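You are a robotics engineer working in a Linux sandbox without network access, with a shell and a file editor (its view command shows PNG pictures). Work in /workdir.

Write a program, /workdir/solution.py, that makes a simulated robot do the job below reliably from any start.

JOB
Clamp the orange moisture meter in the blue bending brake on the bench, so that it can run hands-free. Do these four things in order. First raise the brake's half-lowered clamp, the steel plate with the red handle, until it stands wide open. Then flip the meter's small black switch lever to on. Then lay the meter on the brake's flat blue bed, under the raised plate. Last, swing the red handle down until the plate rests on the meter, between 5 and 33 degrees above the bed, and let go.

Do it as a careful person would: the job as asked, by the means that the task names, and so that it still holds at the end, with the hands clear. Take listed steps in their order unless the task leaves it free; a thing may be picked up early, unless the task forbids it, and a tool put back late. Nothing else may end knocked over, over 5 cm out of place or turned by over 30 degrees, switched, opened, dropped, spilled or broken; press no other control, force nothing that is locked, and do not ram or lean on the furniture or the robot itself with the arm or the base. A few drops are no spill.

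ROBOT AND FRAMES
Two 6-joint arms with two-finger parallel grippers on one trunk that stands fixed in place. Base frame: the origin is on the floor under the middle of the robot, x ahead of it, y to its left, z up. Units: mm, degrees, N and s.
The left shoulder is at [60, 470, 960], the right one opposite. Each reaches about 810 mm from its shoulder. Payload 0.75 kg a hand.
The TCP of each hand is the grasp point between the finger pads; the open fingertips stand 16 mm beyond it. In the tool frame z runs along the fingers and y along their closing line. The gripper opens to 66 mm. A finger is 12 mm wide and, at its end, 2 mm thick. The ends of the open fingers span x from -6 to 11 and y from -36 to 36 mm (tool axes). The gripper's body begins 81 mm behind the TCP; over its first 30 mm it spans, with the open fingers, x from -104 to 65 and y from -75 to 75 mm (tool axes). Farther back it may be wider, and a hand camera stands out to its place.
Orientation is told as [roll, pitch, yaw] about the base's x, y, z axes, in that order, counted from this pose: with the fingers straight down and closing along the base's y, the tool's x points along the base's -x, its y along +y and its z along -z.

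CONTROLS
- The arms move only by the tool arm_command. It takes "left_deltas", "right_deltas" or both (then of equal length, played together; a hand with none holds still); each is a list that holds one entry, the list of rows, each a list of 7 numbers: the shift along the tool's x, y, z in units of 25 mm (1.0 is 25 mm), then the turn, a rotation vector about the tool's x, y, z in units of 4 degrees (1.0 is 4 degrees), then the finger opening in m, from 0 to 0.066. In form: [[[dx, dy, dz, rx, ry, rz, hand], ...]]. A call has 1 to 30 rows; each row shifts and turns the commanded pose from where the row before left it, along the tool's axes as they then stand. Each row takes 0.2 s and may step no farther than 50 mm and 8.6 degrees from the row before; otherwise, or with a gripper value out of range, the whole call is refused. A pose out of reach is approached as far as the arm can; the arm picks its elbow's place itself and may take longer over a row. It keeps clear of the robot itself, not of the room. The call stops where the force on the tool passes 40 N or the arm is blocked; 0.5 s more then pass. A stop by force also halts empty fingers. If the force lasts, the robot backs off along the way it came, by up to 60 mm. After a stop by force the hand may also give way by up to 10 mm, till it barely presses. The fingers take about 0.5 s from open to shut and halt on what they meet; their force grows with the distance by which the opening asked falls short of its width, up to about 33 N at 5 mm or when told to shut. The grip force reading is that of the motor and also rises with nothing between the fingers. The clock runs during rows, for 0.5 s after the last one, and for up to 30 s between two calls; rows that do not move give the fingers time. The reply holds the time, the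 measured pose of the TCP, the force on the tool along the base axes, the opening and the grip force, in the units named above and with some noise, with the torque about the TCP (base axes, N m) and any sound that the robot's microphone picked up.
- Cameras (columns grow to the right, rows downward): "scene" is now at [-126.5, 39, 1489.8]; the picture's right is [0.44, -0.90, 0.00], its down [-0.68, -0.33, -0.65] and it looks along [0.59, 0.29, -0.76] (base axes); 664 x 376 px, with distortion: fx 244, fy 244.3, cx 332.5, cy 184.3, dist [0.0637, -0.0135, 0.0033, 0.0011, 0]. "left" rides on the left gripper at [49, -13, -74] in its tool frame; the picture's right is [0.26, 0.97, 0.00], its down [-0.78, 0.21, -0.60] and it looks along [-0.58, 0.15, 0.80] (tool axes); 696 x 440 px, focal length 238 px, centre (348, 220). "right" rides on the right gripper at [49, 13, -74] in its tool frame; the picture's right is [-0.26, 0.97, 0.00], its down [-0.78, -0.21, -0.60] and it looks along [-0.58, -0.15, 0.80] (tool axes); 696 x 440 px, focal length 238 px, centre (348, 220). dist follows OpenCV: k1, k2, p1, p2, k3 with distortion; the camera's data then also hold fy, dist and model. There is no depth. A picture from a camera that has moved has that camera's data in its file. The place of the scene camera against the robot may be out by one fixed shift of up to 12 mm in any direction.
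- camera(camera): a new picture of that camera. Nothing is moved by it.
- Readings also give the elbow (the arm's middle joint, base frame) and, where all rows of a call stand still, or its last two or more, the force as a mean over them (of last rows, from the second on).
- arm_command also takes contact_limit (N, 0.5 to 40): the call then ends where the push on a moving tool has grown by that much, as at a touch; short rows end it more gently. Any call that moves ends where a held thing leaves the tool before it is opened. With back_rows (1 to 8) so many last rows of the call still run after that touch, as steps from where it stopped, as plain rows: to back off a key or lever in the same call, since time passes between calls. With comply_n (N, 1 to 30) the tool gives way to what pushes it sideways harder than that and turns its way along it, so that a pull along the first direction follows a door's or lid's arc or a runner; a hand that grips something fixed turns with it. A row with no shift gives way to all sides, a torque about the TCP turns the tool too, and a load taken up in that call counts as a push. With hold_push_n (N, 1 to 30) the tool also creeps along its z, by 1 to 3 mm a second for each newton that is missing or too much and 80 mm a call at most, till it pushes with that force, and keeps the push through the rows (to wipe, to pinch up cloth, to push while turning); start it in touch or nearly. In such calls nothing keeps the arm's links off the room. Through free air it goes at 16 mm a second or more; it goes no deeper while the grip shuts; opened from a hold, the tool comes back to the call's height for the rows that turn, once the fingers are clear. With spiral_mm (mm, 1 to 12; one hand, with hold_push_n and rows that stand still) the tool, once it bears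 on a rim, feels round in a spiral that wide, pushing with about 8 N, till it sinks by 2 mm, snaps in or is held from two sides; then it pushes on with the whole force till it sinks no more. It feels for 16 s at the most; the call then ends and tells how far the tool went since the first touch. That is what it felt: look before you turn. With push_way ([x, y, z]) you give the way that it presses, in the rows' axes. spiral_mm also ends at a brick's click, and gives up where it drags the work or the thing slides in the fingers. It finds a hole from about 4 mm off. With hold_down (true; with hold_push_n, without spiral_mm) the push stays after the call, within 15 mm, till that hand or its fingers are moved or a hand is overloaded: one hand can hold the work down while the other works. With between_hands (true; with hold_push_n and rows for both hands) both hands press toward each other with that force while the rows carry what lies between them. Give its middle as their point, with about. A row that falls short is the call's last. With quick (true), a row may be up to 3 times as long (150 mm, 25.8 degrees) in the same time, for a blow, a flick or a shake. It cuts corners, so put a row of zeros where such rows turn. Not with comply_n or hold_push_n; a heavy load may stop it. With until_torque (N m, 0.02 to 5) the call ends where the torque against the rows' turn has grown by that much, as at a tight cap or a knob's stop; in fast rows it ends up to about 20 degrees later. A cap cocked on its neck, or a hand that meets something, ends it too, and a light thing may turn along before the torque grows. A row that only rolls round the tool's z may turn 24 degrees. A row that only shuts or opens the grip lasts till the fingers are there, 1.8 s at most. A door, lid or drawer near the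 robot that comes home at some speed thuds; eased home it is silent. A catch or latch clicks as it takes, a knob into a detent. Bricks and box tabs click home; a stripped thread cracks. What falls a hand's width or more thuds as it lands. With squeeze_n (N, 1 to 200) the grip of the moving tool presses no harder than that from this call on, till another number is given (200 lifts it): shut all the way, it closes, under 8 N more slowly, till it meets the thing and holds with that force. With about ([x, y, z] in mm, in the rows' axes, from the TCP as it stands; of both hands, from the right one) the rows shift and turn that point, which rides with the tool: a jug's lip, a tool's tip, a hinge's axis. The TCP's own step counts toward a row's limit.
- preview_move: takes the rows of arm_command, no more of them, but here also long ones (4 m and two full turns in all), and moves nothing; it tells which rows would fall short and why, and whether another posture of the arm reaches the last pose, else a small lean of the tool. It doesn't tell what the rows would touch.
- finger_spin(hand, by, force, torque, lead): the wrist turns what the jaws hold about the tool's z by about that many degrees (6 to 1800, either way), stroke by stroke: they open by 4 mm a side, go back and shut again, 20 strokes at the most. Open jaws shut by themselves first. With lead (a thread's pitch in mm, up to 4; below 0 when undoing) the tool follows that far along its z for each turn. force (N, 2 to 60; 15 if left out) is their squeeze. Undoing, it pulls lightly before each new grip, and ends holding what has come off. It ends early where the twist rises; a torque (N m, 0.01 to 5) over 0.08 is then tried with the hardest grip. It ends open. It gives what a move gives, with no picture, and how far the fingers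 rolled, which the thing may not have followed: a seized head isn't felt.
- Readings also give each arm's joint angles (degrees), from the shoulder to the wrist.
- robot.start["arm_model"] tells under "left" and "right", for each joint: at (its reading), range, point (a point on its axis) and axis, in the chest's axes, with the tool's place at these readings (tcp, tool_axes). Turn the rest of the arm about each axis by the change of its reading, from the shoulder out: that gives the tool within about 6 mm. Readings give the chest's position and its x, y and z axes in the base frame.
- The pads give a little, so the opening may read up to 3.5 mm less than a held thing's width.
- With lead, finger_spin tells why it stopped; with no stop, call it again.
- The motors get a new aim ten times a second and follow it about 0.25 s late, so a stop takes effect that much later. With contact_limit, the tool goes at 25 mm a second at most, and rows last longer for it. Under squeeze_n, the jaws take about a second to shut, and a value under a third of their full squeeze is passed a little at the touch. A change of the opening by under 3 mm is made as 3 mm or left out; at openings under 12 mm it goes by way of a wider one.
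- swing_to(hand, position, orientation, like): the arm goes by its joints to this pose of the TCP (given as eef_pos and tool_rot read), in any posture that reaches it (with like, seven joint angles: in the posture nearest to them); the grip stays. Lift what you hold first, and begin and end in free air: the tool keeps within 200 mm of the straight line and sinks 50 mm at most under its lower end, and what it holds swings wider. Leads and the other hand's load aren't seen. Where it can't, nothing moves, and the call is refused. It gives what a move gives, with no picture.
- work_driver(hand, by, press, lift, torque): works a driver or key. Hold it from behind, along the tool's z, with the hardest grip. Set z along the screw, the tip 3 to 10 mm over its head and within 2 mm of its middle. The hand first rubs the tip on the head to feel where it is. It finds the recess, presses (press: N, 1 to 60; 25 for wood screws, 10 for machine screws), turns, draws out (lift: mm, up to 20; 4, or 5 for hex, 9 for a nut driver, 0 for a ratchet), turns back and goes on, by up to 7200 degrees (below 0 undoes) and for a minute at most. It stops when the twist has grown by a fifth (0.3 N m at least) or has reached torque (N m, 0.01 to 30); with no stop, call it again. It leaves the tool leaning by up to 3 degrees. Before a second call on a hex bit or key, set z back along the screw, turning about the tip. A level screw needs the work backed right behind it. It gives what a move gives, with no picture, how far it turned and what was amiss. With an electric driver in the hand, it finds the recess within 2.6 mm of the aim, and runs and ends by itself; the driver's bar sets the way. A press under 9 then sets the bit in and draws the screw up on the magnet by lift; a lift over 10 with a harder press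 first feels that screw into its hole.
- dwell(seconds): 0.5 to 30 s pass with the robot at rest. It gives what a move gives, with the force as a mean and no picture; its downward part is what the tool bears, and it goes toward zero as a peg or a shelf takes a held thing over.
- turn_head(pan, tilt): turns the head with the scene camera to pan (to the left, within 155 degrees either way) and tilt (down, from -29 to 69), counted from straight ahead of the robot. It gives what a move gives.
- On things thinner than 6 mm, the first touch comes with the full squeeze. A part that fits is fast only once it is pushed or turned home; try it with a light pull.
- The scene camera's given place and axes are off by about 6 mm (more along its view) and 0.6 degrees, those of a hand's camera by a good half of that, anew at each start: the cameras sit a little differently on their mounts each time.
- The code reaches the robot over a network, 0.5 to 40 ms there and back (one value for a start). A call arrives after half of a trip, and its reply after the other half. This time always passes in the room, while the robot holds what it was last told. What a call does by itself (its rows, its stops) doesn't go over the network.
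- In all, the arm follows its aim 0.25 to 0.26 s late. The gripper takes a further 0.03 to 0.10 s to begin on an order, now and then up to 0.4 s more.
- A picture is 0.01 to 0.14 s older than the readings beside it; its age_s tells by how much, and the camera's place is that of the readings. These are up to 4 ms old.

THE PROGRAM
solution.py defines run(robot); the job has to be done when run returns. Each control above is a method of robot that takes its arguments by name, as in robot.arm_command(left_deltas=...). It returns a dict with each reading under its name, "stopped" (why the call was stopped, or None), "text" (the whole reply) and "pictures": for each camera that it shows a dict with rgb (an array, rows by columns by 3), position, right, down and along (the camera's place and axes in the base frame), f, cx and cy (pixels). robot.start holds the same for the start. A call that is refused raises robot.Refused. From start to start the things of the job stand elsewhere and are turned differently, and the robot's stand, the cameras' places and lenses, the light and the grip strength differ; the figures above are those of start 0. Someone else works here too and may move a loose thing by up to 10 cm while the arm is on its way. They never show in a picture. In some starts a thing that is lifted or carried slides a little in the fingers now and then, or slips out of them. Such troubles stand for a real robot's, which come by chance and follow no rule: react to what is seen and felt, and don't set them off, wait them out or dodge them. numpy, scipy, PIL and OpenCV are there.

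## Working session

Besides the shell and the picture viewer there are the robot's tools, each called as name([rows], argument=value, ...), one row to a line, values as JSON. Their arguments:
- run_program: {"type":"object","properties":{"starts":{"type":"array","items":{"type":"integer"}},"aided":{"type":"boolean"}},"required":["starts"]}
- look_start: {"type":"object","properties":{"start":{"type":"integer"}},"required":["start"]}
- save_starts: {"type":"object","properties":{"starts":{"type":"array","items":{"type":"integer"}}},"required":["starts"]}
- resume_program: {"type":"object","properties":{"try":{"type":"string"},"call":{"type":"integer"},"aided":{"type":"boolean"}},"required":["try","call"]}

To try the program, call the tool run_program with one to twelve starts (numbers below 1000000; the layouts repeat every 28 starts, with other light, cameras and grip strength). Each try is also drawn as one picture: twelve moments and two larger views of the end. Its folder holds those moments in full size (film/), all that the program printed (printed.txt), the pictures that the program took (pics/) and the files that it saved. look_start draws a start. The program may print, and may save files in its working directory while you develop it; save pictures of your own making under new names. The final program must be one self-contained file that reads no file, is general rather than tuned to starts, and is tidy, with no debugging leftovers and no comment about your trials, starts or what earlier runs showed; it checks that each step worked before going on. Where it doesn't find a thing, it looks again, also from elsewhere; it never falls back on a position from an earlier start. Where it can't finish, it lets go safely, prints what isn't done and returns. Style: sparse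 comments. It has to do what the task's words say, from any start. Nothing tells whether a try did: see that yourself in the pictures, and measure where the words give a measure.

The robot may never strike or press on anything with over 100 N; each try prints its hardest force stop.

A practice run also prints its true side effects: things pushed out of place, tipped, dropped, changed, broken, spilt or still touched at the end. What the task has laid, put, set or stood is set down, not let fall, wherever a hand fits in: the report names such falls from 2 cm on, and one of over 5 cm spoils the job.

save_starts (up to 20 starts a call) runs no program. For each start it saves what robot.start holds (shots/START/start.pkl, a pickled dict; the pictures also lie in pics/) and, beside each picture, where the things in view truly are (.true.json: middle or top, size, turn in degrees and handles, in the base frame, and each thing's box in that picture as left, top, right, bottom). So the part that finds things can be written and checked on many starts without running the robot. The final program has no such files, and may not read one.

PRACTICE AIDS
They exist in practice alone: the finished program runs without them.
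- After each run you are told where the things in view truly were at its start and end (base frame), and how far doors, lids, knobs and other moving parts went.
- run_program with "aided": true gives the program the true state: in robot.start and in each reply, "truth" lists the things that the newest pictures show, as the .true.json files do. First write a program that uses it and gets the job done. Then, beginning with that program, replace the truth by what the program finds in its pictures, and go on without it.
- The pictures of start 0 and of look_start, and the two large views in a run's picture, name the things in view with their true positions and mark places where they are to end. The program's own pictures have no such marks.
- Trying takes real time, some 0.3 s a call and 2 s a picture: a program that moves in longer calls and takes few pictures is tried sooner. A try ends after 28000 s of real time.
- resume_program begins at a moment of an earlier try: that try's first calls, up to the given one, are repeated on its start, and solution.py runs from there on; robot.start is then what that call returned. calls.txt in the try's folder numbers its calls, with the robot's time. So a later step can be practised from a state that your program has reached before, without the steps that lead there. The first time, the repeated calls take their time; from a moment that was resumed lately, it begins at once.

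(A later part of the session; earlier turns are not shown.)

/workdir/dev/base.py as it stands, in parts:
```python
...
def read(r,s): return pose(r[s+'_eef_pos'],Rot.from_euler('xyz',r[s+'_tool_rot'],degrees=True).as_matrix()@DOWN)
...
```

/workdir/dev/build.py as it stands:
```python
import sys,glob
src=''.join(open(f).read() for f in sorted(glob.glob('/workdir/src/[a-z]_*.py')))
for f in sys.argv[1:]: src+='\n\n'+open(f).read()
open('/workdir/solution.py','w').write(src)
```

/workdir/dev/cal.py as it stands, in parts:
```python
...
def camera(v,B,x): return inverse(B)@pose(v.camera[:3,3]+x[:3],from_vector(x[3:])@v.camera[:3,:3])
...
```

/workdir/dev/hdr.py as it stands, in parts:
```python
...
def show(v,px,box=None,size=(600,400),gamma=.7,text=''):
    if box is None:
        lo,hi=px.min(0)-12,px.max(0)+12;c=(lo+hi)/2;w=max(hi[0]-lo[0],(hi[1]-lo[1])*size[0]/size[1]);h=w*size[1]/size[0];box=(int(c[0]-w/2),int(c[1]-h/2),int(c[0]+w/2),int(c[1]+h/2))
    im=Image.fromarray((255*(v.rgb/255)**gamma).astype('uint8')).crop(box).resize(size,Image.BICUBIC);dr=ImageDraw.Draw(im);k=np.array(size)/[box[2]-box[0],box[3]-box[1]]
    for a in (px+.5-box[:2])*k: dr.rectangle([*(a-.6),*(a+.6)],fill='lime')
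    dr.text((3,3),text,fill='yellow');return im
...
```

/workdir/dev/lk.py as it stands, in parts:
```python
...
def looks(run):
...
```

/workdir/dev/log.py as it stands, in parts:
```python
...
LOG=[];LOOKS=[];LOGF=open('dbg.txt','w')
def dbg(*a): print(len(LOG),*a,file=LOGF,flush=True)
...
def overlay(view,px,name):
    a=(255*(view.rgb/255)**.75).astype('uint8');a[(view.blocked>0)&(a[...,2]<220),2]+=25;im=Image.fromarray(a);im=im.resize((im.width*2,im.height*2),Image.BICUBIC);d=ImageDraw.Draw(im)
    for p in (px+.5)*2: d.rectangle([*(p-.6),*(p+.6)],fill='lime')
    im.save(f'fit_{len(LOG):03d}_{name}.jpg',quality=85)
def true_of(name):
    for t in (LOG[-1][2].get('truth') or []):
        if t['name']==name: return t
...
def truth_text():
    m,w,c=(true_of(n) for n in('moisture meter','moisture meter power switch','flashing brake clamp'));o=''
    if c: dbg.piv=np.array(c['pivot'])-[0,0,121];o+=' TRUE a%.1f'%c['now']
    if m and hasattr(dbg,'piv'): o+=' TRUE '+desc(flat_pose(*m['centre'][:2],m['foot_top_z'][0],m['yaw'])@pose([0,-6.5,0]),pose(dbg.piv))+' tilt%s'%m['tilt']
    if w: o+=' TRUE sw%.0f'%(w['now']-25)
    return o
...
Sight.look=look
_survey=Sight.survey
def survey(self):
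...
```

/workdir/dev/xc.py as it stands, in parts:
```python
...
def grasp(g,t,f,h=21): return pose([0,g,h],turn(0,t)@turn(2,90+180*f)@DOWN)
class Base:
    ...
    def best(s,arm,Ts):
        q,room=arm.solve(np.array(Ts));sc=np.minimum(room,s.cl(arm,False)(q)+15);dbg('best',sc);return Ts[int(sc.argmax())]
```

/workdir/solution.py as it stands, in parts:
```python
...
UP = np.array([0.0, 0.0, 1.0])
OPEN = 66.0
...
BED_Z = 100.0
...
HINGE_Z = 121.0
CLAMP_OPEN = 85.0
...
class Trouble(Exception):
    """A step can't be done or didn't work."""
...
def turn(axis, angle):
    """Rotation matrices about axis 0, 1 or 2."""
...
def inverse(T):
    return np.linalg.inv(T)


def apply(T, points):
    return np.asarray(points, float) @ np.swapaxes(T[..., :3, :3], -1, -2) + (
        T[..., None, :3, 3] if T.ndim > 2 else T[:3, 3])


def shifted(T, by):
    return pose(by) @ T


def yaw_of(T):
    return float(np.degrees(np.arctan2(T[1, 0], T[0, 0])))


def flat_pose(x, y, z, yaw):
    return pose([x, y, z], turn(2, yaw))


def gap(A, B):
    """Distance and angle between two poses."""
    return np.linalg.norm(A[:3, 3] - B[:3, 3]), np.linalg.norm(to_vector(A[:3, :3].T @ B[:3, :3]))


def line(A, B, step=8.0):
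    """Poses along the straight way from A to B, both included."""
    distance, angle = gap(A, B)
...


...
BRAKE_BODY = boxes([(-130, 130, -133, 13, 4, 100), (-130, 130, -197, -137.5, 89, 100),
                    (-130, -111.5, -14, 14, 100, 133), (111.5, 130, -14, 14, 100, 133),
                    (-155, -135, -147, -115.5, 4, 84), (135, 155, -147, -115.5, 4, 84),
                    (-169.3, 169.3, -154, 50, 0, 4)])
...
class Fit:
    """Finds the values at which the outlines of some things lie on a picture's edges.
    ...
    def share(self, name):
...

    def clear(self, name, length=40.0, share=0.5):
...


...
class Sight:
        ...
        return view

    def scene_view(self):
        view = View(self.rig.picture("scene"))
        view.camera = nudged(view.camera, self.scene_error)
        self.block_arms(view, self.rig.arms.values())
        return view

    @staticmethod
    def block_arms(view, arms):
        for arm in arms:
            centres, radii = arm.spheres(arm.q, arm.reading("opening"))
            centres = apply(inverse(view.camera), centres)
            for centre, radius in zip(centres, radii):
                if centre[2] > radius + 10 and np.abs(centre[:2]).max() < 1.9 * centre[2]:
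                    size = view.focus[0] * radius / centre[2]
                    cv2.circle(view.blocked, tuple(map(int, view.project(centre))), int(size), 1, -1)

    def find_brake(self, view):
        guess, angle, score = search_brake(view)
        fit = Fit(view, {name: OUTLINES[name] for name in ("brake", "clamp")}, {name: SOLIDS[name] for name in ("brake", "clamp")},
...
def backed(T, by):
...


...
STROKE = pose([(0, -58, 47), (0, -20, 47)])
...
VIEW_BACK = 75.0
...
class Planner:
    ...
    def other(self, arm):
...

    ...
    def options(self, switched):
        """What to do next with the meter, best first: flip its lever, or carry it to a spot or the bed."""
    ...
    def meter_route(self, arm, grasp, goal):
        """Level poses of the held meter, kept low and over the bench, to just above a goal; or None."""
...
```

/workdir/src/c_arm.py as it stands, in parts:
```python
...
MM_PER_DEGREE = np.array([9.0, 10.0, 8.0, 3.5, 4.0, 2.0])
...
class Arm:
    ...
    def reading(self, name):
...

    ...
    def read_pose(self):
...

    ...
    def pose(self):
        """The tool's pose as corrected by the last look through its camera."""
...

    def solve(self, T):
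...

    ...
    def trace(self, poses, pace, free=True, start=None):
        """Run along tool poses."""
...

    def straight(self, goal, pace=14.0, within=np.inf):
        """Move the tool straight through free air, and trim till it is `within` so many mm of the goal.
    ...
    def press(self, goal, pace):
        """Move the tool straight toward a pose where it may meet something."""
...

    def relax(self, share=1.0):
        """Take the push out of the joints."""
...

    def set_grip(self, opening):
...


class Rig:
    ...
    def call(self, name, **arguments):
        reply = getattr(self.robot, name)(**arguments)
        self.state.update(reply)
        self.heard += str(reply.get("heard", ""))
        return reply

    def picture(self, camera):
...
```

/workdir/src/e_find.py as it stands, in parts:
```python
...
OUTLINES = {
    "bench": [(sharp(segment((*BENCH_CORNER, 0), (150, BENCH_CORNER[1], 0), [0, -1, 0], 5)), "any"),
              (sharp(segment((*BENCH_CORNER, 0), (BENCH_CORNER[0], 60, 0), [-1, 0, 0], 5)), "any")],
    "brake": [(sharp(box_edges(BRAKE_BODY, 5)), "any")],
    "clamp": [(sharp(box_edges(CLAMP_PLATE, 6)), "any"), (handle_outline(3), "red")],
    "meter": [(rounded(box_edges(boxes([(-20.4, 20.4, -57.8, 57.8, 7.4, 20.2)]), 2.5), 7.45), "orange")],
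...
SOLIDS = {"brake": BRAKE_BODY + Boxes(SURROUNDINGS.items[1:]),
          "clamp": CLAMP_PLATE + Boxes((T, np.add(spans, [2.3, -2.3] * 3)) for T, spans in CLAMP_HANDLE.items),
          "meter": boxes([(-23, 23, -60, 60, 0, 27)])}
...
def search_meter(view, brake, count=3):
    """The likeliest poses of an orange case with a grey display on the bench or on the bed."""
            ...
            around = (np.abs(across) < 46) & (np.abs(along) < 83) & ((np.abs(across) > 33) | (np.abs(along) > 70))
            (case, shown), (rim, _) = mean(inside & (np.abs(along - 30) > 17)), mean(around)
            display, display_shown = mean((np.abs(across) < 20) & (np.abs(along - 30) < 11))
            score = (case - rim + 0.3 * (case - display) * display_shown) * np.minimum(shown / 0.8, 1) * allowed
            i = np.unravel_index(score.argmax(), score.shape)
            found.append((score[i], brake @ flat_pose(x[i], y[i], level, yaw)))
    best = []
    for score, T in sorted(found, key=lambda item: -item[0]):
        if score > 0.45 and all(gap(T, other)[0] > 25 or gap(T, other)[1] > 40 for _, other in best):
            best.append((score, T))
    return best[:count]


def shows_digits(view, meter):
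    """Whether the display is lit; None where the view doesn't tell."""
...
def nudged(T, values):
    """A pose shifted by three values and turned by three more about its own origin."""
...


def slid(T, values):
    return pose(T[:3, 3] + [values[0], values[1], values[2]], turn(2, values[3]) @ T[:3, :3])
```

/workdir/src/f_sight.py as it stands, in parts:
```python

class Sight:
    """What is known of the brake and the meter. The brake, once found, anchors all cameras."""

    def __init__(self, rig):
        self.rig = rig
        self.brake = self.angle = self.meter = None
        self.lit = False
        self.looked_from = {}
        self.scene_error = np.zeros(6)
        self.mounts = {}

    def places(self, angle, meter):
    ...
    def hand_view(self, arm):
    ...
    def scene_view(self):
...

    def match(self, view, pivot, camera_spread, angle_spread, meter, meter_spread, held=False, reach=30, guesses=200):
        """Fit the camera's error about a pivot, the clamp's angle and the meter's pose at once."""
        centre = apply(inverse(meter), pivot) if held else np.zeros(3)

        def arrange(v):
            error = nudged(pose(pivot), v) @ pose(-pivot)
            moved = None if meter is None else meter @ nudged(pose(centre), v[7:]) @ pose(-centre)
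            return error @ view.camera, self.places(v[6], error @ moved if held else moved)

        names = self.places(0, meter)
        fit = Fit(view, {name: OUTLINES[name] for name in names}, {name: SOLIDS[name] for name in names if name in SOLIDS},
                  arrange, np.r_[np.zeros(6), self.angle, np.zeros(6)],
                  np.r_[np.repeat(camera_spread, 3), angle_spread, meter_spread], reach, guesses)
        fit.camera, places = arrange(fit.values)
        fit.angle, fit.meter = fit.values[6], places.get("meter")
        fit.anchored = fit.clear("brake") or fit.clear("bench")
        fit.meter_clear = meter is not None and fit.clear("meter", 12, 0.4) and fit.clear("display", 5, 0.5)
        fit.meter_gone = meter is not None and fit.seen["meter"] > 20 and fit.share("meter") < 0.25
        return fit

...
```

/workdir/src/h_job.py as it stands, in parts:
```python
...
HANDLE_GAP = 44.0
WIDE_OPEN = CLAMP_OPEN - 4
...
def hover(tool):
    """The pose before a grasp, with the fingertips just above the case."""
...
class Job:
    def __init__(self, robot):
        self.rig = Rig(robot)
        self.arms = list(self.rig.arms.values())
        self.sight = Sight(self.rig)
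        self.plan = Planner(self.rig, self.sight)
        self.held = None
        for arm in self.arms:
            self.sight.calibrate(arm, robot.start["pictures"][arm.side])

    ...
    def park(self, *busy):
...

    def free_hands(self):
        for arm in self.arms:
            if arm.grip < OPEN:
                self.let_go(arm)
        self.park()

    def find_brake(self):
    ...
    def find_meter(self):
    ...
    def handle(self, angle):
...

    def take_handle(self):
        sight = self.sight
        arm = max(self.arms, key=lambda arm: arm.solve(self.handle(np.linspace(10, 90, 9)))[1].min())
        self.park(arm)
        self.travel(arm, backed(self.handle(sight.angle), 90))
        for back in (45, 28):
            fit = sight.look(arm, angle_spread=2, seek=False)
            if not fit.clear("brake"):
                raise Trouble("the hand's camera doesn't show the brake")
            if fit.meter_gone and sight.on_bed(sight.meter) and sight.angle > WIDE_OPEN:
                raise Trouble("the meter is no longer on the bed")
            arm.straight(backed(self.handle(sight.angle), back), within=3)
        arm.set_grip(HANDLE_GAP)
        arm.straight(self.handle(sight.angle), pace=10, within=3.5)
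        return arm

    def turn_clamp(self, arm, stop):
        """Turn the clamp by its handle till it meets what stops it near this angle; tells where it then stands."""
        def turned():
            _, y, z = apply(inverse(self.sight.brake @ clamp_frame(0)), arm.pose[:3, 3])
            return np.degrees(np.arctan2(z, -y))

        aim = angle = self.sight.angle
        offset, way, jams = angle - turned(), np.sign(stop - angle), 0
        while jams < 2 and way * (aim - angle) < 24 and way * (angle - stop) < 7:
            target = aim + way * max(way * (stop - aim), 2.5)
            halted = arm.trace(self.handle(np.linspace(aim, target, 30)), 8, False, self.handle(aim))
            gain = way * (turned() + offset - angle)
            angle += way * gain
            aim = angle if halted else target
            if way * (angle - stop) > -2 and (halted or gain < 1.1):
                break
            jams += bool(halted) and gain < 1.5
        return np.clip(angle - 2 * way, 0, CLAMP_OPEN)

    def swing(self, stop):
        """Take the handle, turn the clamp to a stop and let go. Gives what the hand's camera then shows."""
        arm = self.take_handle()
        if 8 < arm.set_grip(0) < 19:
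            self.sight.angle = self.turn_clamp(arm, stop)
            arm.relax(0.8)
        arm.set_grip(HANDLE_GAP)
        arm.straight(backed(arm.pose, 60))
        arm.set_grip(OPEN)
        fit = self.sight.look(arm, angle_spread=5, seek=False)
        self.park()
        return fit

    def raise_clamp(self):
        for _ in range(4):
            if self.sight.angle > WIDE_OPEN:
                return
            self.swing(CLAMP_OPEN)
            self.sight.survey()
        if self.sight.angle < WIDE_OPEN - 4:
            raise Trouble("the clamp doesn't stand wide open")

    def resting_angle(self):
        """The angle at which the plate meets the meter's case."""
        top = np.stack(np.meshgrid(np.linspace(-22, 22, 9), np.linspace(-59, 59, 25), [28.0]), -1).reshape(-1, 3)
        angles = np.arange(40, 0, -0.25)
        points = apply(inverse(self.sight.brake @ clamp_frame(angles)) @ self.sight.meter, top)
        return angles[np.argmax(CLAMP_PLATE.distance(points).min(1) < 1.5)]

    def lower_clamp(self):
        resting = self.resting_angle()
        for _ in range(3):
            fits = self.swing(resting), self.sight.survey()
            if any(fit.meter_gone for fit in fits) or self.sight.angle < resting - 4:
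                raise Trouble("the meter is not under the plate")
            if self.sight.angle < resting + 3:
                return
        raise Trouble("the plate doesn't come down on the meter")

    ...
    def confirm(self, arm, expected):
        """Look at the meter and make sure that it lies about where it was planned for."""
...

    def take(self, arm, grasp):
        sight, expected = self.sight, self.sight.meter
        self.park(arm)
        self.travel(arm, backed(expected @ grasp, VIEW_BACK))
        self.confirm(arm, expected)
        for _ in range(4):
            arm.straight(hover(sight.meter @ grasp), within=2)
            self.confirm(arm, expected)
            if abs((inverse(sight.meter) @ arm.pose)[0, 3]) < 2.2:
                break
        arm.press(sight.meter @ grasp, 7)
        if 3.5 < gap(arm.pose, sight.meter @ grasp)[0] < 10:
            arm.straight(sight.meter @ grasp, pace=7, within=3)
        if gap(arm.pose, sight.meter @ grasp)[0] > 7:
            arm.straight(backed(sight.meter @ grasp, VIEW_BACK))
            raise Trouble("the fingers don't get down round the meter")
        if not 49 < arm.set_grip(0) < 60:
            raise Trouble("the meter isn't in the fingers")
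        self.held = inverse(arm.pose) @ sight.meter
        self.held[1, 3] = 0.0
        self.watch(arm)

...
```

```bash
cd /workdir; cp -r src dev/src_010; python3 - <<'E'
import re
def sub(path,old,new,count=1):
    s=open(path).read();assert s.count(old)>=1,(path,old);assert count!=1 or s.count(old)==1,(path,old,s.count(old));open(path,'w').write(s.replace(old,new))

sub('src/c_arm.py','''        reply = getattr(self.robot, name)(**arguments)
''','''        try:
            reply = getattr(self.robot, name)(**arguments)
        except self.robot.Refused as refusal:
            raise Trouble(f"{name} was refused ({refusal})") from refusal
''')

sub('src/e_find.py','''def slid(T, values):
    return pose(T[:3, 3] + [values[0], values[1], values[2]], turn(2, values[3]) @ T[:3, :3])''','''def nudge_about(pivot, values):
    return nudged(pose(pivot), values) @ pose(-pivot)


def slid(T, values):
    return pose(T[:3, 3] + values[:3], turn(2, values[3]) @ T[:3, :3])''')

s=open('src/f_sight.py').read()
a=s.index('    def match(self')
s=s[:a]+'''    def match(self, view, pivot, camera_spread, angle, meter, meter_spread, held=False, reach=30, guesses=200):
        """Fit the camera's error about a pivot, the clamp's angle (a guess and its spread) and the meter's pose at once."""
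        centre = apply(inverse(meter), pivot) if held else np.zeros(3)

        def arrange(v):
            error = nudge_about(pivot, v)
            moved = None if meter is None else meter @ nudge_about(centre, v[7:])
            return error @ view.camera, self.places(v[6], error @ moved if held else moved)

        names = self.places(0, meter)
        fit = Fit(view, {name: OUTLINES[name] for name in names}, {name: SOLIDS[name] for name in names if name in SOLIDS},
                  arrange, np.r_[np.zeros(6), angle[0], np.zeros(6)],
                  np.r_[np.repeat(camera_spread, 3), angle[1], meter_spread], reach, guesses)
        fit.camera, places = arrange(fit.values)
        fit.angle, fit.meter = fit.values[6], places.get("meter")
        fit.anchored = fit.clear("brake") or fit.clear("bench")
        fit.clamp_clear = fit.clear("brake", share=0.42) and fit.clear("clamp", share=0.45)
        fit.meter_clear = meter is not None and fit.clear("meter", 12, 0.4) and fit.clear("display", 5, 0.5)
        fit.meter_gone = meter is not None and fit.seen["meter"] > 20 and fit.share("meter") < 0.25
        return fit

    def search(self, view, camera_spread=(1, 0.2)):
        """The best fit among the places where a view seems to show the meter, or None."""
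        fits = [self.match(view, view.camera[:3, 3], camera_spread, (self.angle, 0.5), guess, (5, 5, 0.3, 0.1, 0.1, 6),
                           reach=16, guesses=100) for guess in search_meter(view, self.brake)]
        return max((fit for fit in fits if fit.meter_clear), default=None,
                   key=lambda fit: (fit.matched["meter"] + fit.matched["display"]) * fit.share("display"))

    def on_bed(self, meter):
        return meter[..., 2, 3] - self.brake[2, 3] > BED_Z / 2

    def lay_flat(self, meter):
        """A lying meter's pose, put level on the bed or the bench."""
        return flat_pose(*meter[:2, 3], self.brake[2, 3] + BED_Z * self.on_bed(meter), yaw_of(meter))

    def beneath(self, meter):
        """Where a lifted meter would lie if it were lowered straight down."""
        x, y, z = apply(inverse(self.brake), meter[:3, 3])
        over_bed = z > BED_Z / 2 and BRAKE_BODY.distance(np.array([x, y, BED_Z])) < 3
        return flat_pose(*meter[:2, 3], self.brake[2, 3] + BED_Z * over_bed, yaw_of(meter))

    def survey(self):
        """Update the clamp and the meter from the scene camera's picture."""
        view = self.scene_view()

        def match(angle):
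            return self.match(view, view.camera[:3, 3], (3, 0.5), (angle, 3), self.meter, (3, 3, 0.3, 0.1, 0.1, 3), reach=12)

        fit = match(self.angle)
        if fit.seen["clamp"] > 40 and not fit.clear("clamp"):
            fit = max([fit, *map(match, range(4, 86, 9))], key=lambda fit: fit.score)
        if fit.clear("brake"):
            view.camera = fit.camera
        if fit.clear("clamp"):
            self.angle = fit.angle
        fit = self.search(view) or fit
        if fit.meter_clear:
            self.meter = self.lay_flat(fit.meter)
        return fit

    def doubt(self, arm):
        """How far, in mm and degrees, a hand may be from where it is taken to be."""
        travel = np.linalg.norm((arm.q - self.looked_from.get(arm.side, 1e3)) * MM_PER_DEGREE)
        return np.array([min(2 + 0.02 * travel, 10), min(0.7 + 0.005 * travel, 2.5)])

    def correct(self, arm, camera):
        tool = camera @ inverse(self.mounts[arm.side][1])
        arm.shift, arm.twist = tool[:3, 3] - arm.read_pose[:3, 3], tool[:3, :3] @ arm.read_pose[:3, :3].T
        self.looked_from[arm.side] = arm.q

    def look_at_clamp(self, arm, angle_spread):
        """Correct an arm's pose and the clamp's angle from its camera's picture."""
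        view, spread, tcp = self.hand_view(arm), self.doubt(arm), arm.pose[:3, 3]
        fits = []
        for jolt in np.random.default_rng(0).normal(size=(6, 6)) * np.repeat(0.7 * spread, 3):
            fits.append(self.match(view, tcp, spread, (self.angle, angle_spread), self.meter, LYING_SPREAD, reach=36, guesses=300))
            fit = max(fits, key=lambda fit: fit.score)
            if fit.clear("brake") and fit.clear("clamp"):
                break
            view.camera = nudge_about(tcp, jolt) @ fit.camera
        if fit.clamp_clear:
            self.correct(arm, fit.camera)
            self.angle = fit.angle
        return fit

    def look(self, arm, held=None):
        """Correct an arm's pose and the meter's from its camera's picture; tells whether that shows the meter.

        held is the meter's pose in the hand.
        """
        view, spread, tcp = self.hand_view(arm), self.doubt(arm), arm.pose[:3, 3]
        meter, freedom = (self.meter, LYING_SPREAD) if held is None else (arm.pose @ held, HELD_SPREAD)
        for wider in (1, 2.2):
            fit = self.match(view, tcp, spread * min(wider, 1.6), (self.angle, 0.3), meter, freedom * wider,
                             held is not None, 30 * wider, int(200 * wider ** 2))
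            if fit.meter_clear:
                break
        if held is None and not fit.meter_clear:
            if fit.anchored:
                view.camera, spread = fit.camera, (1.5, 0.4)
            fit = self.search(view, spread) or fit
        if fit.anchored or (fit.meter_clear and held is None):
            self.correct(arm, fit.camera)
        fit.lit = None
        if fit.meter_clear:
            meter = arm.pose @ self.mounts[arm.side][1] @ inverse(fit.camera) @ fit.meter
            self.meter = meter if held is not None else self.lay_flat(meter)
            view.camera = fit.camera
            fit.lit = shows_digits(view, fit.meter)
            self.lit = self.lit if fit.lit is None else fit.lit
        return fit
'''
s=s.replace('''

class Sight:''','''

# How far the meter may shift (mm) and turn (degrees) between two looks.
LYING_SPREAD = np.array([4, 4, 0.3, 0.1, 0.1, 3])
HELD_SPREAD = np.array([1.5, 4, 3, 4, 1, 1.5])


class Sight:''',1)
s=s.replace('''from its camera's picture; tells whether that shows the meter.

        held is the meter's pose in the hand.
        """''','''from its camera's picture. held is the meter's pose in the hand."""''')
open('src/f_sight.py','w').write(s)
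sub('src/e_find.py','''        if score > 0.45 and all(gap(T, other)[0] > 25 or gap(T, other)[1] > 40 for _, other in best):
            best.append((score, T))''','''        if score > 0.45 and all(gap(T, other)[0] > 25 or gap(T, other)[1] > 40 for other in best):
            best.append(T)''')

p='src/h_job.py'
sub(p,'''        self.held = None
        for arm in self.arms:
            self.sight.calibrate''','''        self.holder = self.grasp = self.held = None
        self.raised = False
        for arm in self.arms:
            self.sight.calibrate''')
sub(p,'''    def free_hands(self):
        for arm in self.arms:
            if arm.grip < OPEN:
                self.let_go(arm)
        self.park()
''','''    def withdraw(self, arm, by):
        """Draw a hand back from the handle or the lever, and open it."""
        if arm.grip == 0 and arm.reading("opening") > 5:
            arm.relax(0.8)
            arm.set_grip(HANDLE_GAP)
        arm.straight(backed(arm.pose, by))
        arm.set_grip(OPEN)

    def free_hands(self):
        """Let go of everything, the meter only where it lies, and take the arms out of the way."""
        for arm in self.arms:
            if arm.grip < OPEN and arm is not self.holder:
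                self.withdraw(arm, 60)
        self.park(self.holder)
        if self.held is not None:
            self.set_down(self.sight.beneath(self.sight.meter))
        elif self.holder:
            self.let_go()
        self.park()
''')
s=open(p).read()
a=s.index('    def take_handle(self)');b=s.index('    def turn_clamp')
s=s[:a]+'''    def take_handle(self):
        sight = self.sight
        arm = max(self.arms, key=lambda arm: arm.solve(self.handle(np.linspace(10, 90, 9)))[1].min())
        self.park(arm)
        self.travel(arm, backed(self.handle(sight.angle), 90))
        for back in (45, 28):
            fit = sight.look_at_clamp(arm, 2)
            if not fit.clamp_clear:
                raise Trouble("the hand's camera doesn't show the clamp")
            if fit.meter_gone and sight.on_bed(sight.meter) and sight.angle > WIDE_OPEN:
                raise Trouble("the meter is no longer on the bed")
            arm.straight(backed(self.handle(sight.angle), back), within=3)
        arm.set_grip(HANDLE_GAP)
        arm.straight(self.handle(sight.angle), pace=10, within=3.5)
        return arm

'''+s[b:]
a=s.index('    def swing(self');b=s.index('    def resting_angle')
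s=s[:a]+'''    def swing(self, stop):
        """Take the handle, turn the clamp to a stop and let go. Gives what the hand's and the scene camera then show."""
        arm = self.take_handle()
        if 8 < arm.set_grip(0) < 19:
            self.sight.angle = self.turn_clamp(arm, stop)
        self.withdraw(arm, 60)
        near = self.sight.look_at_clamp(arm, 5)
        self.park()
        far = self.sight.survey()
        if not near.clamp_clear and not far.clamp_clear:
            raise Trouble("the clamp is not to be seen")
        return near, far

    def raise_clamp(self):
        for _ in range(4):
            if self.sight.angle > WIDE_OPEN:
                break
            self.swing(CLAMP_OPEN)
        self.raised = self.sight.angle > WIDE_OPEN - 4
        if not self.raised:
            raise Trouble("the clamp doesn't stand wide open")

'''+s[b:]
s=s.replace("fits = self.swing(resting), self.sight.survey()","fits = self.swing(resting)")
a=s.index('    def take(self, arm')
s=s[:a]+'''    def straddle(self, arm, grasp):
        """Bring the open fingers down on both sides of the case; tells whether they got there."""
        sight, expected = self.sight, self.sight.meter

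        def aside():
            return abs((inverse(sight.meter) @ arm.pose)[0, 3])

        self.travel(arm, backed(expected @ grasp, VIEW_BACK))
        self.confirm(arm, expected)
        for allowed in np.linspace(2.2, 3.6, 6):
            arm.straight(backed(hover(sight.meter @ grasp), 20))
            arm.straight(hover(sight.meter @ grasp), within=2)
            self.confirm(arm, expected)
            goal = sight.meter @ grasp
            if aside() > allowed:
                arm.straight(hover(goal), within=2)
            if aside() > allowed:
                continue
            arm.press(goal, 7)
            short = gap(arm.pose, goal)[0]
            if short > 3.5 and (short < 10 or aside() < 2.5):
                arm.straight(goal, pace=7, within=3)
            if gap(arm.pose, goal)[0] < 7:
                return True
        arm.straight(backed(goal, VIEW_BACK))
        return False

    def take(self, arm, grasp):
        self.park(arm)
        if not self.straddle(arm, grasp):
            raise Trouble("the fingers don't get down round the meter")
        self.holder, self.grasp = arm, grasp
        if not 49 < arm.set_grip(0) < 60:
            raise Trouble("the meter isn't in the fingers")
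        self.held = inverse(arm.pose) @ self.sight.meter
        self.held[1, 3] = 0.0
        self.watch()

    def watch(self):
        """Find how the meter sits in the hand."""
        arm = self.holder
        if arm.reading("opening") < 45:
            self.held = None
            raise Trouble("the meter slipped out of the fingers")
        if self.sight.look(arm, self.held).meter_clear:
            self.held = inverse(arm.pose) @ self.sight.meter
        self.sight.meter = arm.pose @ self.held

    def let_go(self):
        arm = self.holder
        arm.relax()
        arm.set_grip(OPEN)
        tool, self.holder, self.held = arm.pose, None, None
        self.sight.meter = self.sight.beneath(self.sight.meter)
        arm.straight(hover(tool), pace=10)
        arm.straight(backed(tool, VIEW_BACK))

    def bearing(self):
        """The hand's pose on a level meter, and by how much the meter hangs down from that level."""
        level = pose(inverse(self.held)[:3, 3], self.grasp[:3, :3])
        return level, -apply(level @ self.held, [(x, y, 0) for x in (-22, 22) for y in (-58, 58)])[:, 2].min()

    def convey(self, goal, path=None):
        """Bring the held meter to just above a goal, in stages with a look after each."""
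        arm = self.holder
        for _ in range(30):
            if path is None:
                path = self.plan.meter_route(arm, self.grasp, goal)
                if path is None:
                    raise Trouble("there is no free way for the meter")
            level, droop = self.bearing()
            stage, path = shifted(path[:7] @ level, UP * droop), path[7:]
            halted = arm.trace(np.concatenate([line(arm.pose, stage[0])[1:-1], stage]), 11)
            self.watch()
            distance = gap(arm.pose, stage[-1])[0]
            if not len(path) and distance < 14:
                return
            if halted or distance > 10:
                path = None
        raise Trouble("the meter doesn't get to its place")

    def set_down(self, goal):
        arm = self.holder
        arm.straight(shifted(goal @ self.bearing()[0], 6 * UP), pace=7, within=3)
        self.watch()
        depth = 2.0
        for _ in range(4):
            halted = arm.press(shifted(goal @ self.bearing()[0], -depth * UP), 5)
            self.watch()
            height = self.sight.meter[2, 3] - goal[2, 3]
            if height < 3:
                break
            depth += 0 if halted else height
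        self.let_go()

    def carry(self, arm, grasp, goal):
        origin, path = self.sight.meter, self.plan.meter_route(arm, grasp, goal)
        if path is None:
            return False
        self.take(arm, grasp)
        try:
            self.convey(goal, path if gap(self.sight.meter, origin)[0] < 6 else None)
        except Trouble as trouble:
            if self.held is None:
                raise
            print(f"Putting the meter back: {trouble}.")
            goal = origin
            self.convey(goal)
        self.set_down(goal)
        if not self.sight.look(arm).meter_clear:
            raise Trouble("the meter doesn't lie where it was put")
        return True

    def stroke(self, arm, push):
        """Push the lever over with the shut fingers, harder and harder till it clicks."""
        start, aim = self.sight.meter @ STROKE @ push
        step = 4 * self.sight.meter[:3, 1]
        arm.set_grip(0)
        arm.straight(start, pace=10, within=2)
        self.rig.heard = ""
        halted = arm.press(aim, 5)
        for _ in range(12):
            if halted or "click" in self.rig.heard:
                break
            halted = arm.trace(shifted(aim, step)[None], 5, False, aim)
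            aim = shifted(aim, step)
        arm.straight(start)
        self.withdraw(arm, 50)

    def flip(self, holder, grasp, push):
        """One hand holds the meter on the bench while the other pushes its lever."""
        sight, pusher = self.sight, self.plan.other(holder)
        self.take(holder, grasp)
        if not sight.lit:
            holder.press(shifted(holder.pose, -4 * UP), 14)
            expected = sight.meter = sight.lay_flat(sight.meter)
            self.travel(pusher, backed(expected @ STROKE[0] @ push, VIEW_BACK))
            self.confirm(pusher, expected)
            pusher.straight(backed(sight.meter @ STROKE[0] @ push, 25), within=2.5)
            self.confirm(pusher, expected)
            self.stroke(pusher, push)
            self.park(holder)
            self.watch()
        self.let_go()
        if not sight.look(holder).meter_clear:
            raise Trouble("the meter doesn't lie where it was held")
        return True

    def laid(self):
        """Whether the meter lies on the bed with its case under the plate and its lever clear of it."""
        if self.sight.meter is None:
            return False
        local = inverse(self.sight.brake) @ self.sight.meter
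        lever = np.linalg.norm((apply(local, [(-8, -11, 58), (8, -11, 58)]) - [0, 0, HINGE_Z])[:, 1:], axis=1).min()
        return (self.sight.on_bed(self.sight.meter) and abs(local[0, 3]) < 72 and -160 < local[1, 3] < -120
                and abs(yaw_of(local)) < 75 and lever > 135 and 11 < self.resting_angle() < 28)

    def work_meter(self):
        """Switch the meter on and lay it on the bed, moving it on the bench where the arms need that."""
        for _ in range(8):
            if self.sight.lit and self.laid():
                return
            if not any(getattr(self, action)(*arguments) for action, *arguments in self.plan.options(self.sight.lit)):
                raise Trouble("the meter lies out of reach")
        raise Trouble("the meter isn't switched on and laid on the bed")

    # ---- the whole

    def do(self):
        self.find_brake()
        self.sight.survey()
        troubles = collections.Counter()
        while True:
            try:
                if troubles:
                    self.free_hands()
                self.raise_clamp()
                self.find_meter()
                self.work_meter()
                return self.lower_clamp()
            except Trouble as trouble:
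                troubles[str(trouble)] += 1
                if troubles[str(trouble)] > 5 or sum(troubles.values()) > 14:
                    raise
                print(f"Trying again: {trouble}.")

    def give_up(self, trouble):
        if self.sight.brake is not None:
            try:
                self.free_hands()
            except Trouble as further:
                print(f"The hands are not clear: {further}.")
        steps = {"raising the clamp": self.raised, "switching the meter on": self.sight.lit,
                 "laying the meter on the bed": self.laid(), "lowering the plate onto the meter": False}
        print(f"Stopped because {trouble}. Not done: {', '.join(step for step, done in steps.items() if not done)}.")


def run(robot):
    job = Job(robot)
    try:
        job.do()
    except Trouble as trouble:
        job.give_up(trouble)
    else:
        print(f"Done: the meter is on, and the plate rests on it at {job.sight.angle:.0f} degrees.")
'''
open(p,'w').write(s)

sub('dev/log.py','''_survey=Sight.survey''','''_lc=Sight.look_at_clamp
def look_at_clamp(self,arm,*a):
    f=_lc(self,arm,*a);v=f.view
    overlay(v,getattr(f,'pixels',np.zeros((0,2))),arm.side)
    LOOKS.append((len(LOG),arm.side,f.camera,f.meter,f.meter_clear,self.brake,self.angle,np.packbits(v.blocked>0),true_of('moisture meter power switch')))
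    dbg('CLOOK',arm.side[0],f.values[:6],' '.join('%s %d/%.2f'%(n[:2],f.seen[n],f.share(n)) for n in f.seen),'a%.1f'%self.angle,'' if f.clamp_clear else 'NOCLAMP',truth_text());return f
Sight.look_at_clamp=look_at_clamp
_survey=Sight.survey''')
E
python3 dev/build.py dev/log.py; python3 -m pyflakes solution.py 2>/dev/null | head; python3 -c "import ast;ast.parse(open('/workdir/solution.py').read())"; grep -n "seek\|angle_spread" src/*.py
```

```text
src/f_sight.py:144:    def look_at_clamp(self, arm, angle_spread):
src/f_sight.py:149:            fits.append(self.match(view, tcp, spread, (self.angle, angle_spread), self.meter, LYING_SPREAD, reach=36, guesses=300))
```

```bash
cd /workdir; python3 - <<'E'
def sub(path,old,new):
    s=open(path).read();assert s.count(old)==1,(path,old,s.count(old));open(path,'w').write(s.replace(old,new))
p='src/h_job.py'
sub(p,'''    def withdraw(self, arm, by):
        """Draw a hand back from the handle or the lever, and open it."""
        if arm.grip == 0 and arm.reading("opening") > 5:
            arm.relax(0.8)
            arm.set_grip(HANDLE_GAP)
        arm.straight(backed(arm.pose, by))
        arm.set_grip(OPEN)
''','''    @staticmethod
    def withdraw(arm):
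        arm.straight(backed(arm.pose, 55))
        arm.set_grip(OPEN)
''')
sub(p,'''                self.withdraw(arm, 60)
        self.park(self.holder)''','''                self.withdraw(arm)
        self.park(self.holder)''')
sub(p,'''        if 8 < arm.set_grip(0) < 19:
            self.sight.angle = self.turn_clamp(arm, stop)
        self.withdraw(arm, 60)
''','''        try:
            if 8 < arm.set_grip(0) < 19:
                self.sight.angle = self.turn_clamp(arm, stop)
        finally:
            arm.relax(0.8)
            arm.set_grip(HANDLE_GAP)
        self.withdraw(arm)
''')
sub(p,'self.withdraw(arm, 50)','self.withdraw(arm)')
E
python3 dev/build.py dev/log.py; python3 -c "import ast;ast.parse(open('/workdir/solution.py').read())"
```

```text
(no output)
```

run_program(starts=[32,33,38,39,40,42], aided=true)

```text
start 32: the program ran to its end; ended at 347 s after 192 calls; force stops 0; side effects: none; picture: runs/011_start32/film.png
truly, at the start (base frame, mm): flashing brake clamp middle [570.0, 170.0, 1035.0], turned to 35.0 degrees (shut 0.0, open 85.0); moisture meter power switch middle [359.0, -39.0, 904.0], turned to -0.0 degrees (shut 0.0, open 50.0); moisture meter middle [390.0, -13.0, 874.0], turned -49.0 degrees; flashing brake bed top [570.0, 105.0, 960.0], turned 0.0 degrees; emergency light cord middle [565.0, 413.0, 1117.0]; anchors tilt bin middle [487.0, 267.0, 1321.0], turned to -0.0 degrees (shut 0.0, open 42.0); duct fan wheel middle [577.0, 620.0, 960.0], turned to -0.0 degrees (shut 0.0, open 360.0); barb tees tilt bin middle [612.0, 267.0, 1321.0], turned to -0.0 degrees (shut 0.0, open 42.0)
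truly, at the end (base frame, mm): flashing brake clamp middle [570.0, 157.0, 1014.0], turned to 18.9 degrees (shut 0.0, open 85.0); moisture meter power switch middle [501.0, 68.0, 1004.0], turned to 50.0 degrees (shut 0.0, open 50.0); moisture meter middle [513.0, 94.0, 974.0], turned -25.0 degrees; flashing brake bed top [570.0, 105.0, 960.0], turned 0.0 degrees; anchors tilt bin middle [487.0, 267.0, 1321.0], turned to -0.0 degrees (shut 0.0, open 42.0)
truly, parts that move: flashing brake clamp turns from 0 (shut) to 85 (open) degrees: 35 at the start, 18.9 to 85 on the way, 18.9 at the end; moisture meter power switch turns from 0 (shut) to 50 (open) degrees: -0 at the start, -0 to 50 on the way, 50 at the end; anchors tilt bin turns from 0 (shut) to 42 (open) degrees: -0 at the start, -0 to -0 on the way, -0 at the end; duct fan wheel turns from 0 (shut) to 360 (open) degrees: -0 at the start, -0 to -0 on the way, -0 at the end; barb tees tilt bin turns from 0 (shut) to 42 (open) degrees: -0 at the start, -0 to -0 on the way, -0 at the end; flashing brake apron lever turns from 0 (shut) to 92 (open) degrees: -0 at the start, -0 to -0 on the way, -0 at the end; clamps tilt bin turns from 0 (shut) to 42 (open) degrees: -0 at the start, -0 to -0 on the way, -0 at the end; flashing strip leg turns from 0 (shut) to 110 (open) degrees: 0 at the start, 0 to 0 on the way, 0 at the end
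Trying again: the meter isn't where it was.
Done: the meter is on, and the plate rests on it at 19 degrees.

start 33: the program ran to its end; ended at 277 s after 157 calls; force stops 0; side effects: none; picture: runs/011_start33/film.png
truly, at the start (base frame, mm): flashing brake clamp middle [570.0, 170.0, 1035.0], turned to 35.0 degrees (shut 0.0, open 85.0); moisture meter power switch middle [469.0, 45.0, 904.0], turned to -0.0 degrees (shut 0.0, open 50.0); moisture meter middle [468.0, 5.0, 874.0], turned 178.0 degrees; flashing brake bed top [570.0, 105.0, 960.0], turned 0.0 degrees; emergency light cord middle [565.0, 413.0, 1117.0]; anchors tilt bin middle [487.0, 267.0, 1321.0], turned to -0.0 degrees (shut 0.0, open 42.0); duct fan wheel middle [577.0, 620.0, 960.0], turned to -0.0 degrees (shut 0.0, open 360.0); barb tees tilt bin middle [612.0, 267.0, 1321.0], turned to -0.0 degrees (shut 0.0, open 42.0)
truly, at the end (base frame, mm): flashing brake clamp middle [570.0, 157.0, 1013.0], turned to 17.5 degrees (shut 0.0, open 85.0); moisture meter power switch middle [491.0, 85.0, 1004.0], turned to 50.0 degrees (shut 0.0, open 50.0); moisture meter middle [515.0, 99.0, 974.0], turned -60.0 degrees; flashing brake bed top [570.0, 105.0, 960.0], turned 0.0 degrees; anchors tilt bin middle [487.0, 267.0, 1321.0], turned to -0.0 degrees (shut 0.0, open 42.0)
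truly, parts that move: flashing brake clamp turns from 0 (shut) to 85 (open) degrees: 35 at the start, 17.5 to 85 on the way, 17.5 at the end; moisture meter power switch turns from 0 (shut) to 50 (open) degrees: -0 at the start, -0 to 50 on the way, 50 at the end; anchors tilt bin turns from 0 (shut) to 42 (open) degrees: -0 at the start, -0 to -0 on the way, -0 at the end; duct fan wheel turns from 0 (shut) to 360 (open) degrees: -0 at the start, -0 to -0 on the way, -0 at the end; barb tees tilt bin turns from 0 (shut) to 42 (open) degrees: -0 at the start, -0 to -0 on the way, -0 at the end; flashing brake apron lever turns from 0 (shut) to 92 (open) degrees: -0 at the start, -0 to -0 on the way, -0 at the end; clamps tilt bin turns from 0 (shut) to 42 (open) degrees: -0 at the start, -0 to -0 on the way, -0 at the end; flashing strip leg turns from 0 (shut) to 110 (open) degrees: 0 at the start, 0 to 0 on the way, 0 at the end
Done: the meter is on, and the plate rests on it at 17 degrees.

start 38: the program ran to its end; ended at 288 s after 150 calls; force stops 0; side effects: none; picture: runs/011_start38/film.png
truly, at the start (base frame, mm): flashing brake clamp middle [570.0, 170.0, 1035.0], turned to 35.0 degrees (shut 0.0, open 85.0); moisture meter power switch middle [343.0, 22.0, 904.0], turned to -0.0 degrees (shut 0.0, open 50.0); moisture meter middle [380.0, 5.0, 874.0], turned -114.0 degrees; flashing brake bed top [570.0, 105.0, 960.0], turned 0.0 degrees; emergency light cord middle [565.0, 413.0, 1117.0]; anchors tilt bin middle [487.0, 267.0, 1321.0], turned to -0.0 degrees (shut 0.0, open 42.0); duct fan wheel middle [577.0, 620.0, 960.0], turned to -0.0 degrees (shut 0.0, open 360.0); barb tees tilt bin middle [612.0, 267.0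, 1321.0], turned to -0.0 degrees (shut 0.0, open 42.0)
truly, at the end (base frame, mm): flashing brake clamp middle [570.0, 157.0, 1015.0], turned to 19.0 degrees (shut 0.0, open 85.0); moisture meter power switch middle [501.0, 69.0, 1004.0], turned to 50.0 degrees (shut 0.0, open 50.0); moisture meter middle [513.0, 94.0, 974.0], turned -26.0 degrees; flashing brake bed top [570.0, 105.0, 960.0], turned 0.0 degrees; anchors tilt bin middle [487.0, 267.0, 1321.0], turned to -0.0 degrees (shut 0.0, open 42.0)
truly, parts that move: flashing brake clamp turns from 0 (shut) to 85 (open) degrees: 35 at the start, 19 to 85 on the way, 19 at the end; moisture meter power switch turns from 0 (shut) to 50 (open) degrees: -0 at the start, -0 to 50 on the way, 50 at the end; anchors tilt bin turns from 0 (shut) to 42 (open) degrees: -0 at the start, -0 to -0 on the way, -0 at the end; duct fan wheel turns from 0 (shut) to 360 (open) degrees: -0 at the start, -0 to -0 on the way, -0 at the end; barb tees tilt bin turns from 0 (shut) to 42 (open) degrees: -0 at the start, -0 to -0 on the way, -0 at the end; flashing brake apron lever turns from 0 (shut) to 92 (open) degrees: -0 at the start, -0 to -0 on the way, -0 at the end; clamps tilt bin turns from 0 (shut) to 42 (open) degrees: -0 at the start, -0 to -0 on the way, -0 at the end; flashing strip leg turns from 0 (shut) to 110 (open) degrees: 0 at the start, 0 to 0 on the way, 0 at the end
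Trying again: the meter slipped out of the fingers.
Done: the meter is on, and the plate rests on it at 19 degrees.

start 39: the program ran to its end; ended at 248 s after 139 calls; force stops 2, the hardest at 40 N; side effects: none; picture: runs/011_start39/film.png
truly, at the start (base frame, mm): flashing brake clamp middle [570.0, 170.0, 1035.0], turned to 35.0 degrees (shut 0.0, open 85.0); moisture meter power switch middle [420.0, 3.0, 904.0], turned to -0.0 degrees (shut 0.0, open 50.0); moisture meter middle [383.0, 21.0, 874.0], turned 64.0 degrees; flashing brake bed top [570.0, 105.0, 960.0], turned 0.0 degrees; emergency light cord middle [565.0, 413.0, 1117.0]; anchors tilt bin middle [487.0, 267.0, 1321.0], turned to -0.0 degrees (shut 0.0, open 42.0); duct fan wheel middle [577.0, 620.0, 960.0], turned to -0.0 degrees (shut 0.0, open 360.0); barb tees tilt bin middle [612.0, 267.0, 1321.0], turned to -0.0 degrees (shut 0.0, open 42.0)
truly, at the end (base frame, mm): flashing brake clamp middle [570.0, 158.0, 1016.0], turned to 19.6 degrees (shut 0.0, open 85.0); moisture meter power switch middle [515.0, 71.0, 1004.0], turned to 50.0 degrees (shut 0.0, open 50.0); moisture meter middle [527.0, 97.0, 974.0], turned -26.0 degrees; flashing brake bed top [570.0, 105.0, 960.0], turned 0.0 degrees; anchors tilt bin middle [487.0, 267.0, 1321.0], turned to -0.0 degrees (shut 0.0, open 42.0)
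truly, parts that move: flashing brake clamp turns from 0 (shut) to 85 (open) degrees: 35 at the start, 19.6 to 85 on the way, 19.6 at the end; moisture meter power switch turns from 0 (shut) to 50 (open) degrees: -0 at the start, -0 to 50 on the way, 50 at the end; anchors tilt bin turns from 0 (shut) to 42 (open) degrees: -0 at the start, -0 to -0 on the way, -0 at the end; duct fan wheel turns from 0 (shut) to 360 (open) degrees: -0 at the start, -0 to -0 on the way, -0 at the end; barb tees tilt bin turns from 0 (shut) to 42 (open) degrees: -0 at the start, -0 to -0 on the way, -0 at the end; flashing brake apron lever turns from 0 (shut) to 92 (open) degrees: -0 at the start, -0 to -0 on the way, -0 at the end; clamps tilt bin turns from 0 (shut) to 42 (open) degrees: -0 at the start, -0 to -0 on the way, -0 at the end; flashing strip leg turns from 0 (shut) to 110 (open) degrees: 0 at the start, 0 to 0 on the way, 0 at the end
Done: the meter is on, and the plate rests on it at 20 degrees.

start 40: the program ran to its end; ended at 262 s after 131 calls; force stops 0; side effects: none; picture: runs/011_start40/film.png
truly, at the start (base frame, mm): flashing brake clamp middle [570.0, 120.0, 1035.0], turned to 35.0 degrees (shut 0.0, open 85.0); moisture meter power switch middle [362.0, -70.0, 904.0], turned to -0.0 degrees (shut 0.0, open 50.0); moisture meter middle [388.0, -39.0, 874.0], turned -40.0 degrees; flashing brake bed top [570.0, 55.0, 960.0], turned 0.0 degrees; emergency light cord middle [565.0, 363.0, 1117.0]; duct fan wheel middle [577.0, 570.0, 960.0], turned to -0.0 degrees (shut 0.0, open 360.0); anchors tilt bin middle [488.0, 217.0, 1321.0], turned to -0.0 degrees (shut 0.0, open 42.0); duct fan power switch middle [580.0, 686.0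, 907.0], turned to -0.0 degrees (shut 0.0, open 50.0); barb tees tilt bin middle [612.0, 217.0, 1321.0], turned to -0.0 degrees (shut 0.0, open 42.0)
truly, at the end (base frame, mm): flashing brake clamp middle [570.0, 107.0, 1014.0], turned to 18.9 degrees (shut 0.0, open 85.0); moisture meter power switch middle [523.0, 20.0, 1004.0], turned to 50.0 degrees (shut 0.0, open 50.0); moisture meter middle [537.0, 44.0, 974.0], turned -30.0 degrees; flashing brake bed top [570.0, 55.0, 960.0], turned 0.0 degrees; anchors tilt bin middle [488.0, 217.0, 1321.0], turned to -0.0 degrees (shut 0.0, open 42.0)
truly, parts that move: flashing brake clamp turns from 0 (shut) to 85 (open) degrees: 35 at the start, 18.9 to 85 on the way, 18.9 at the end; moisture meter power switch turns from 0 (shut) to 50 (open) degrees: -0 at the start, -0 to 50 on the way, 50 at the end; duct fan wheel turns from 0 (shut) to 360 (open) degrees: -0 at the start, -0 to -0 on the way, -0 at the end; anchors tilt bin turns from 0 (shut) to 42 (open) degrees: -0 at the start, -0 to -0 on the way, -0 at the end; duct fan power switch turns from 0 (shut) to 50 (open) degrees: -0 at the start, -0 to -0 on the way, -0 at the end; barb tees tilt bin turns from 0 (shut) to 42 (open) degrees: -0 at the start, -0 to -0 on the way, -0 at the end; flashing brake apron lever turns from 0 (shut) to 92 (open) degrees: -0 at the start, -0 to -0 on the way, -0 at the end; clamps tilt bin turns from 0 (shut) to 42 (open) degrees: -0 at the start, -0 to -0 on the way, -0 at the end
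Done: the meter is on, and the plate rests on it at 19 degrees.

start 42: the program ran to its end; ended at 713 s after 434 calls; force stops 3, the hardest at 40 N; side effects: none; picture: runs/011_start42/film.png
truly, at the start (base frame, mm): flashing brake clamp middle [570.0, 220.0, 1035.0], turned to 35.0 degrees (shut 0.0, open 85.0); moisture meter power switch middle [355.0, 73.0, 904.0], turned to -0.0 degrees (shut 0.0, open 50.0); moisture meter middle [361.0, 113.0, 874.0], turned -8.0 degrees; flashing brake bed top [570.0, 155.0, 960.0], turned 0.0 degrees; emergency light cord middle [565.0, 463.0, 1117.0]; anchors tilt bin middle [487.0, 317.0, 1321.0], turned to -0.0 degrees (shut 0.0, open 42.0); duct fan wheel middle [577.0, 670.0, 960.0], turned to -0.0 degrees (shut 0.0, open 360.0); barb tees tilt bin middle [612.0, 317.0, 1321.0], turned to -0.0 degrees (shut 0.0, open 42.0)
truly, at the end (base frame, mm): flashing brake clamp middle [570.0, 207.0, 1013.0], turned to 17.9 degrees (shut 0.0, open 85.0); moisture meter power switch middle [522.0, 137.0, 1004.0], turned to 50.0 degrees (shut 0.0, open 50.0); moisture meter middle [547.0, 151.0, 974.0], turned -60.0 degrees; flashing brake bed top [570.0, 155.0, 960.0], turned 0.0 degrees; anchors tilt bin middle [487.0, 317.0, 1321.0], turned to -0.0 degrees (shut 0.0, open 42.0)
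truly, parts that move: flashing brake clamp turns from 0 (shut) to 85 (open) degrees: 35 at the start, 17.9 to 85 on the way, 17.9 at the end; moisture meter power switch turns from 0 (shut) to 50 (open) degrees: -0 at the start, -0 to 50 on the way, 50 at the end; anchors tilt bin turns from 0 (shut) to 42 (open) degrees: -0 at the start, -0 to -0 on the way, -0 at the end; duct fan wheel turns from 0 (shut) to 360 (open) degrees: -0 at the start, -0 to -0 on the way, -0 at the end; barb tees tilt bin turns from 0 (shut) to 42 (open) degrees: -0 at the start, -0 to -0 on the way, -0 at the end; flashing brake apron lever turns from 0 (shut) to 92 (open) degrees: -0 at the start, -0 to -0 on the way, -0 at the end; clamps tilt bin turns from 0 (shut) to 42 (open) degrees: -0 at the start, -0 to -0 on the way, -0 at the end; flashing strip leg turns from 0 (shut) to 110 (open) degrees: 0 at the start, 0 to 0 on the way, 0 at the end
Trying again: no free way for the left arm.
Trying again: the meter isn't switched on and laid on the bed.
Putting the meter back: the left arm can't reach.
Trying again: the left arm can't reach.
Trying again: the left arm can't reach.
Done: the meter is on, and the plate rests on it at 18 degrees.
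```

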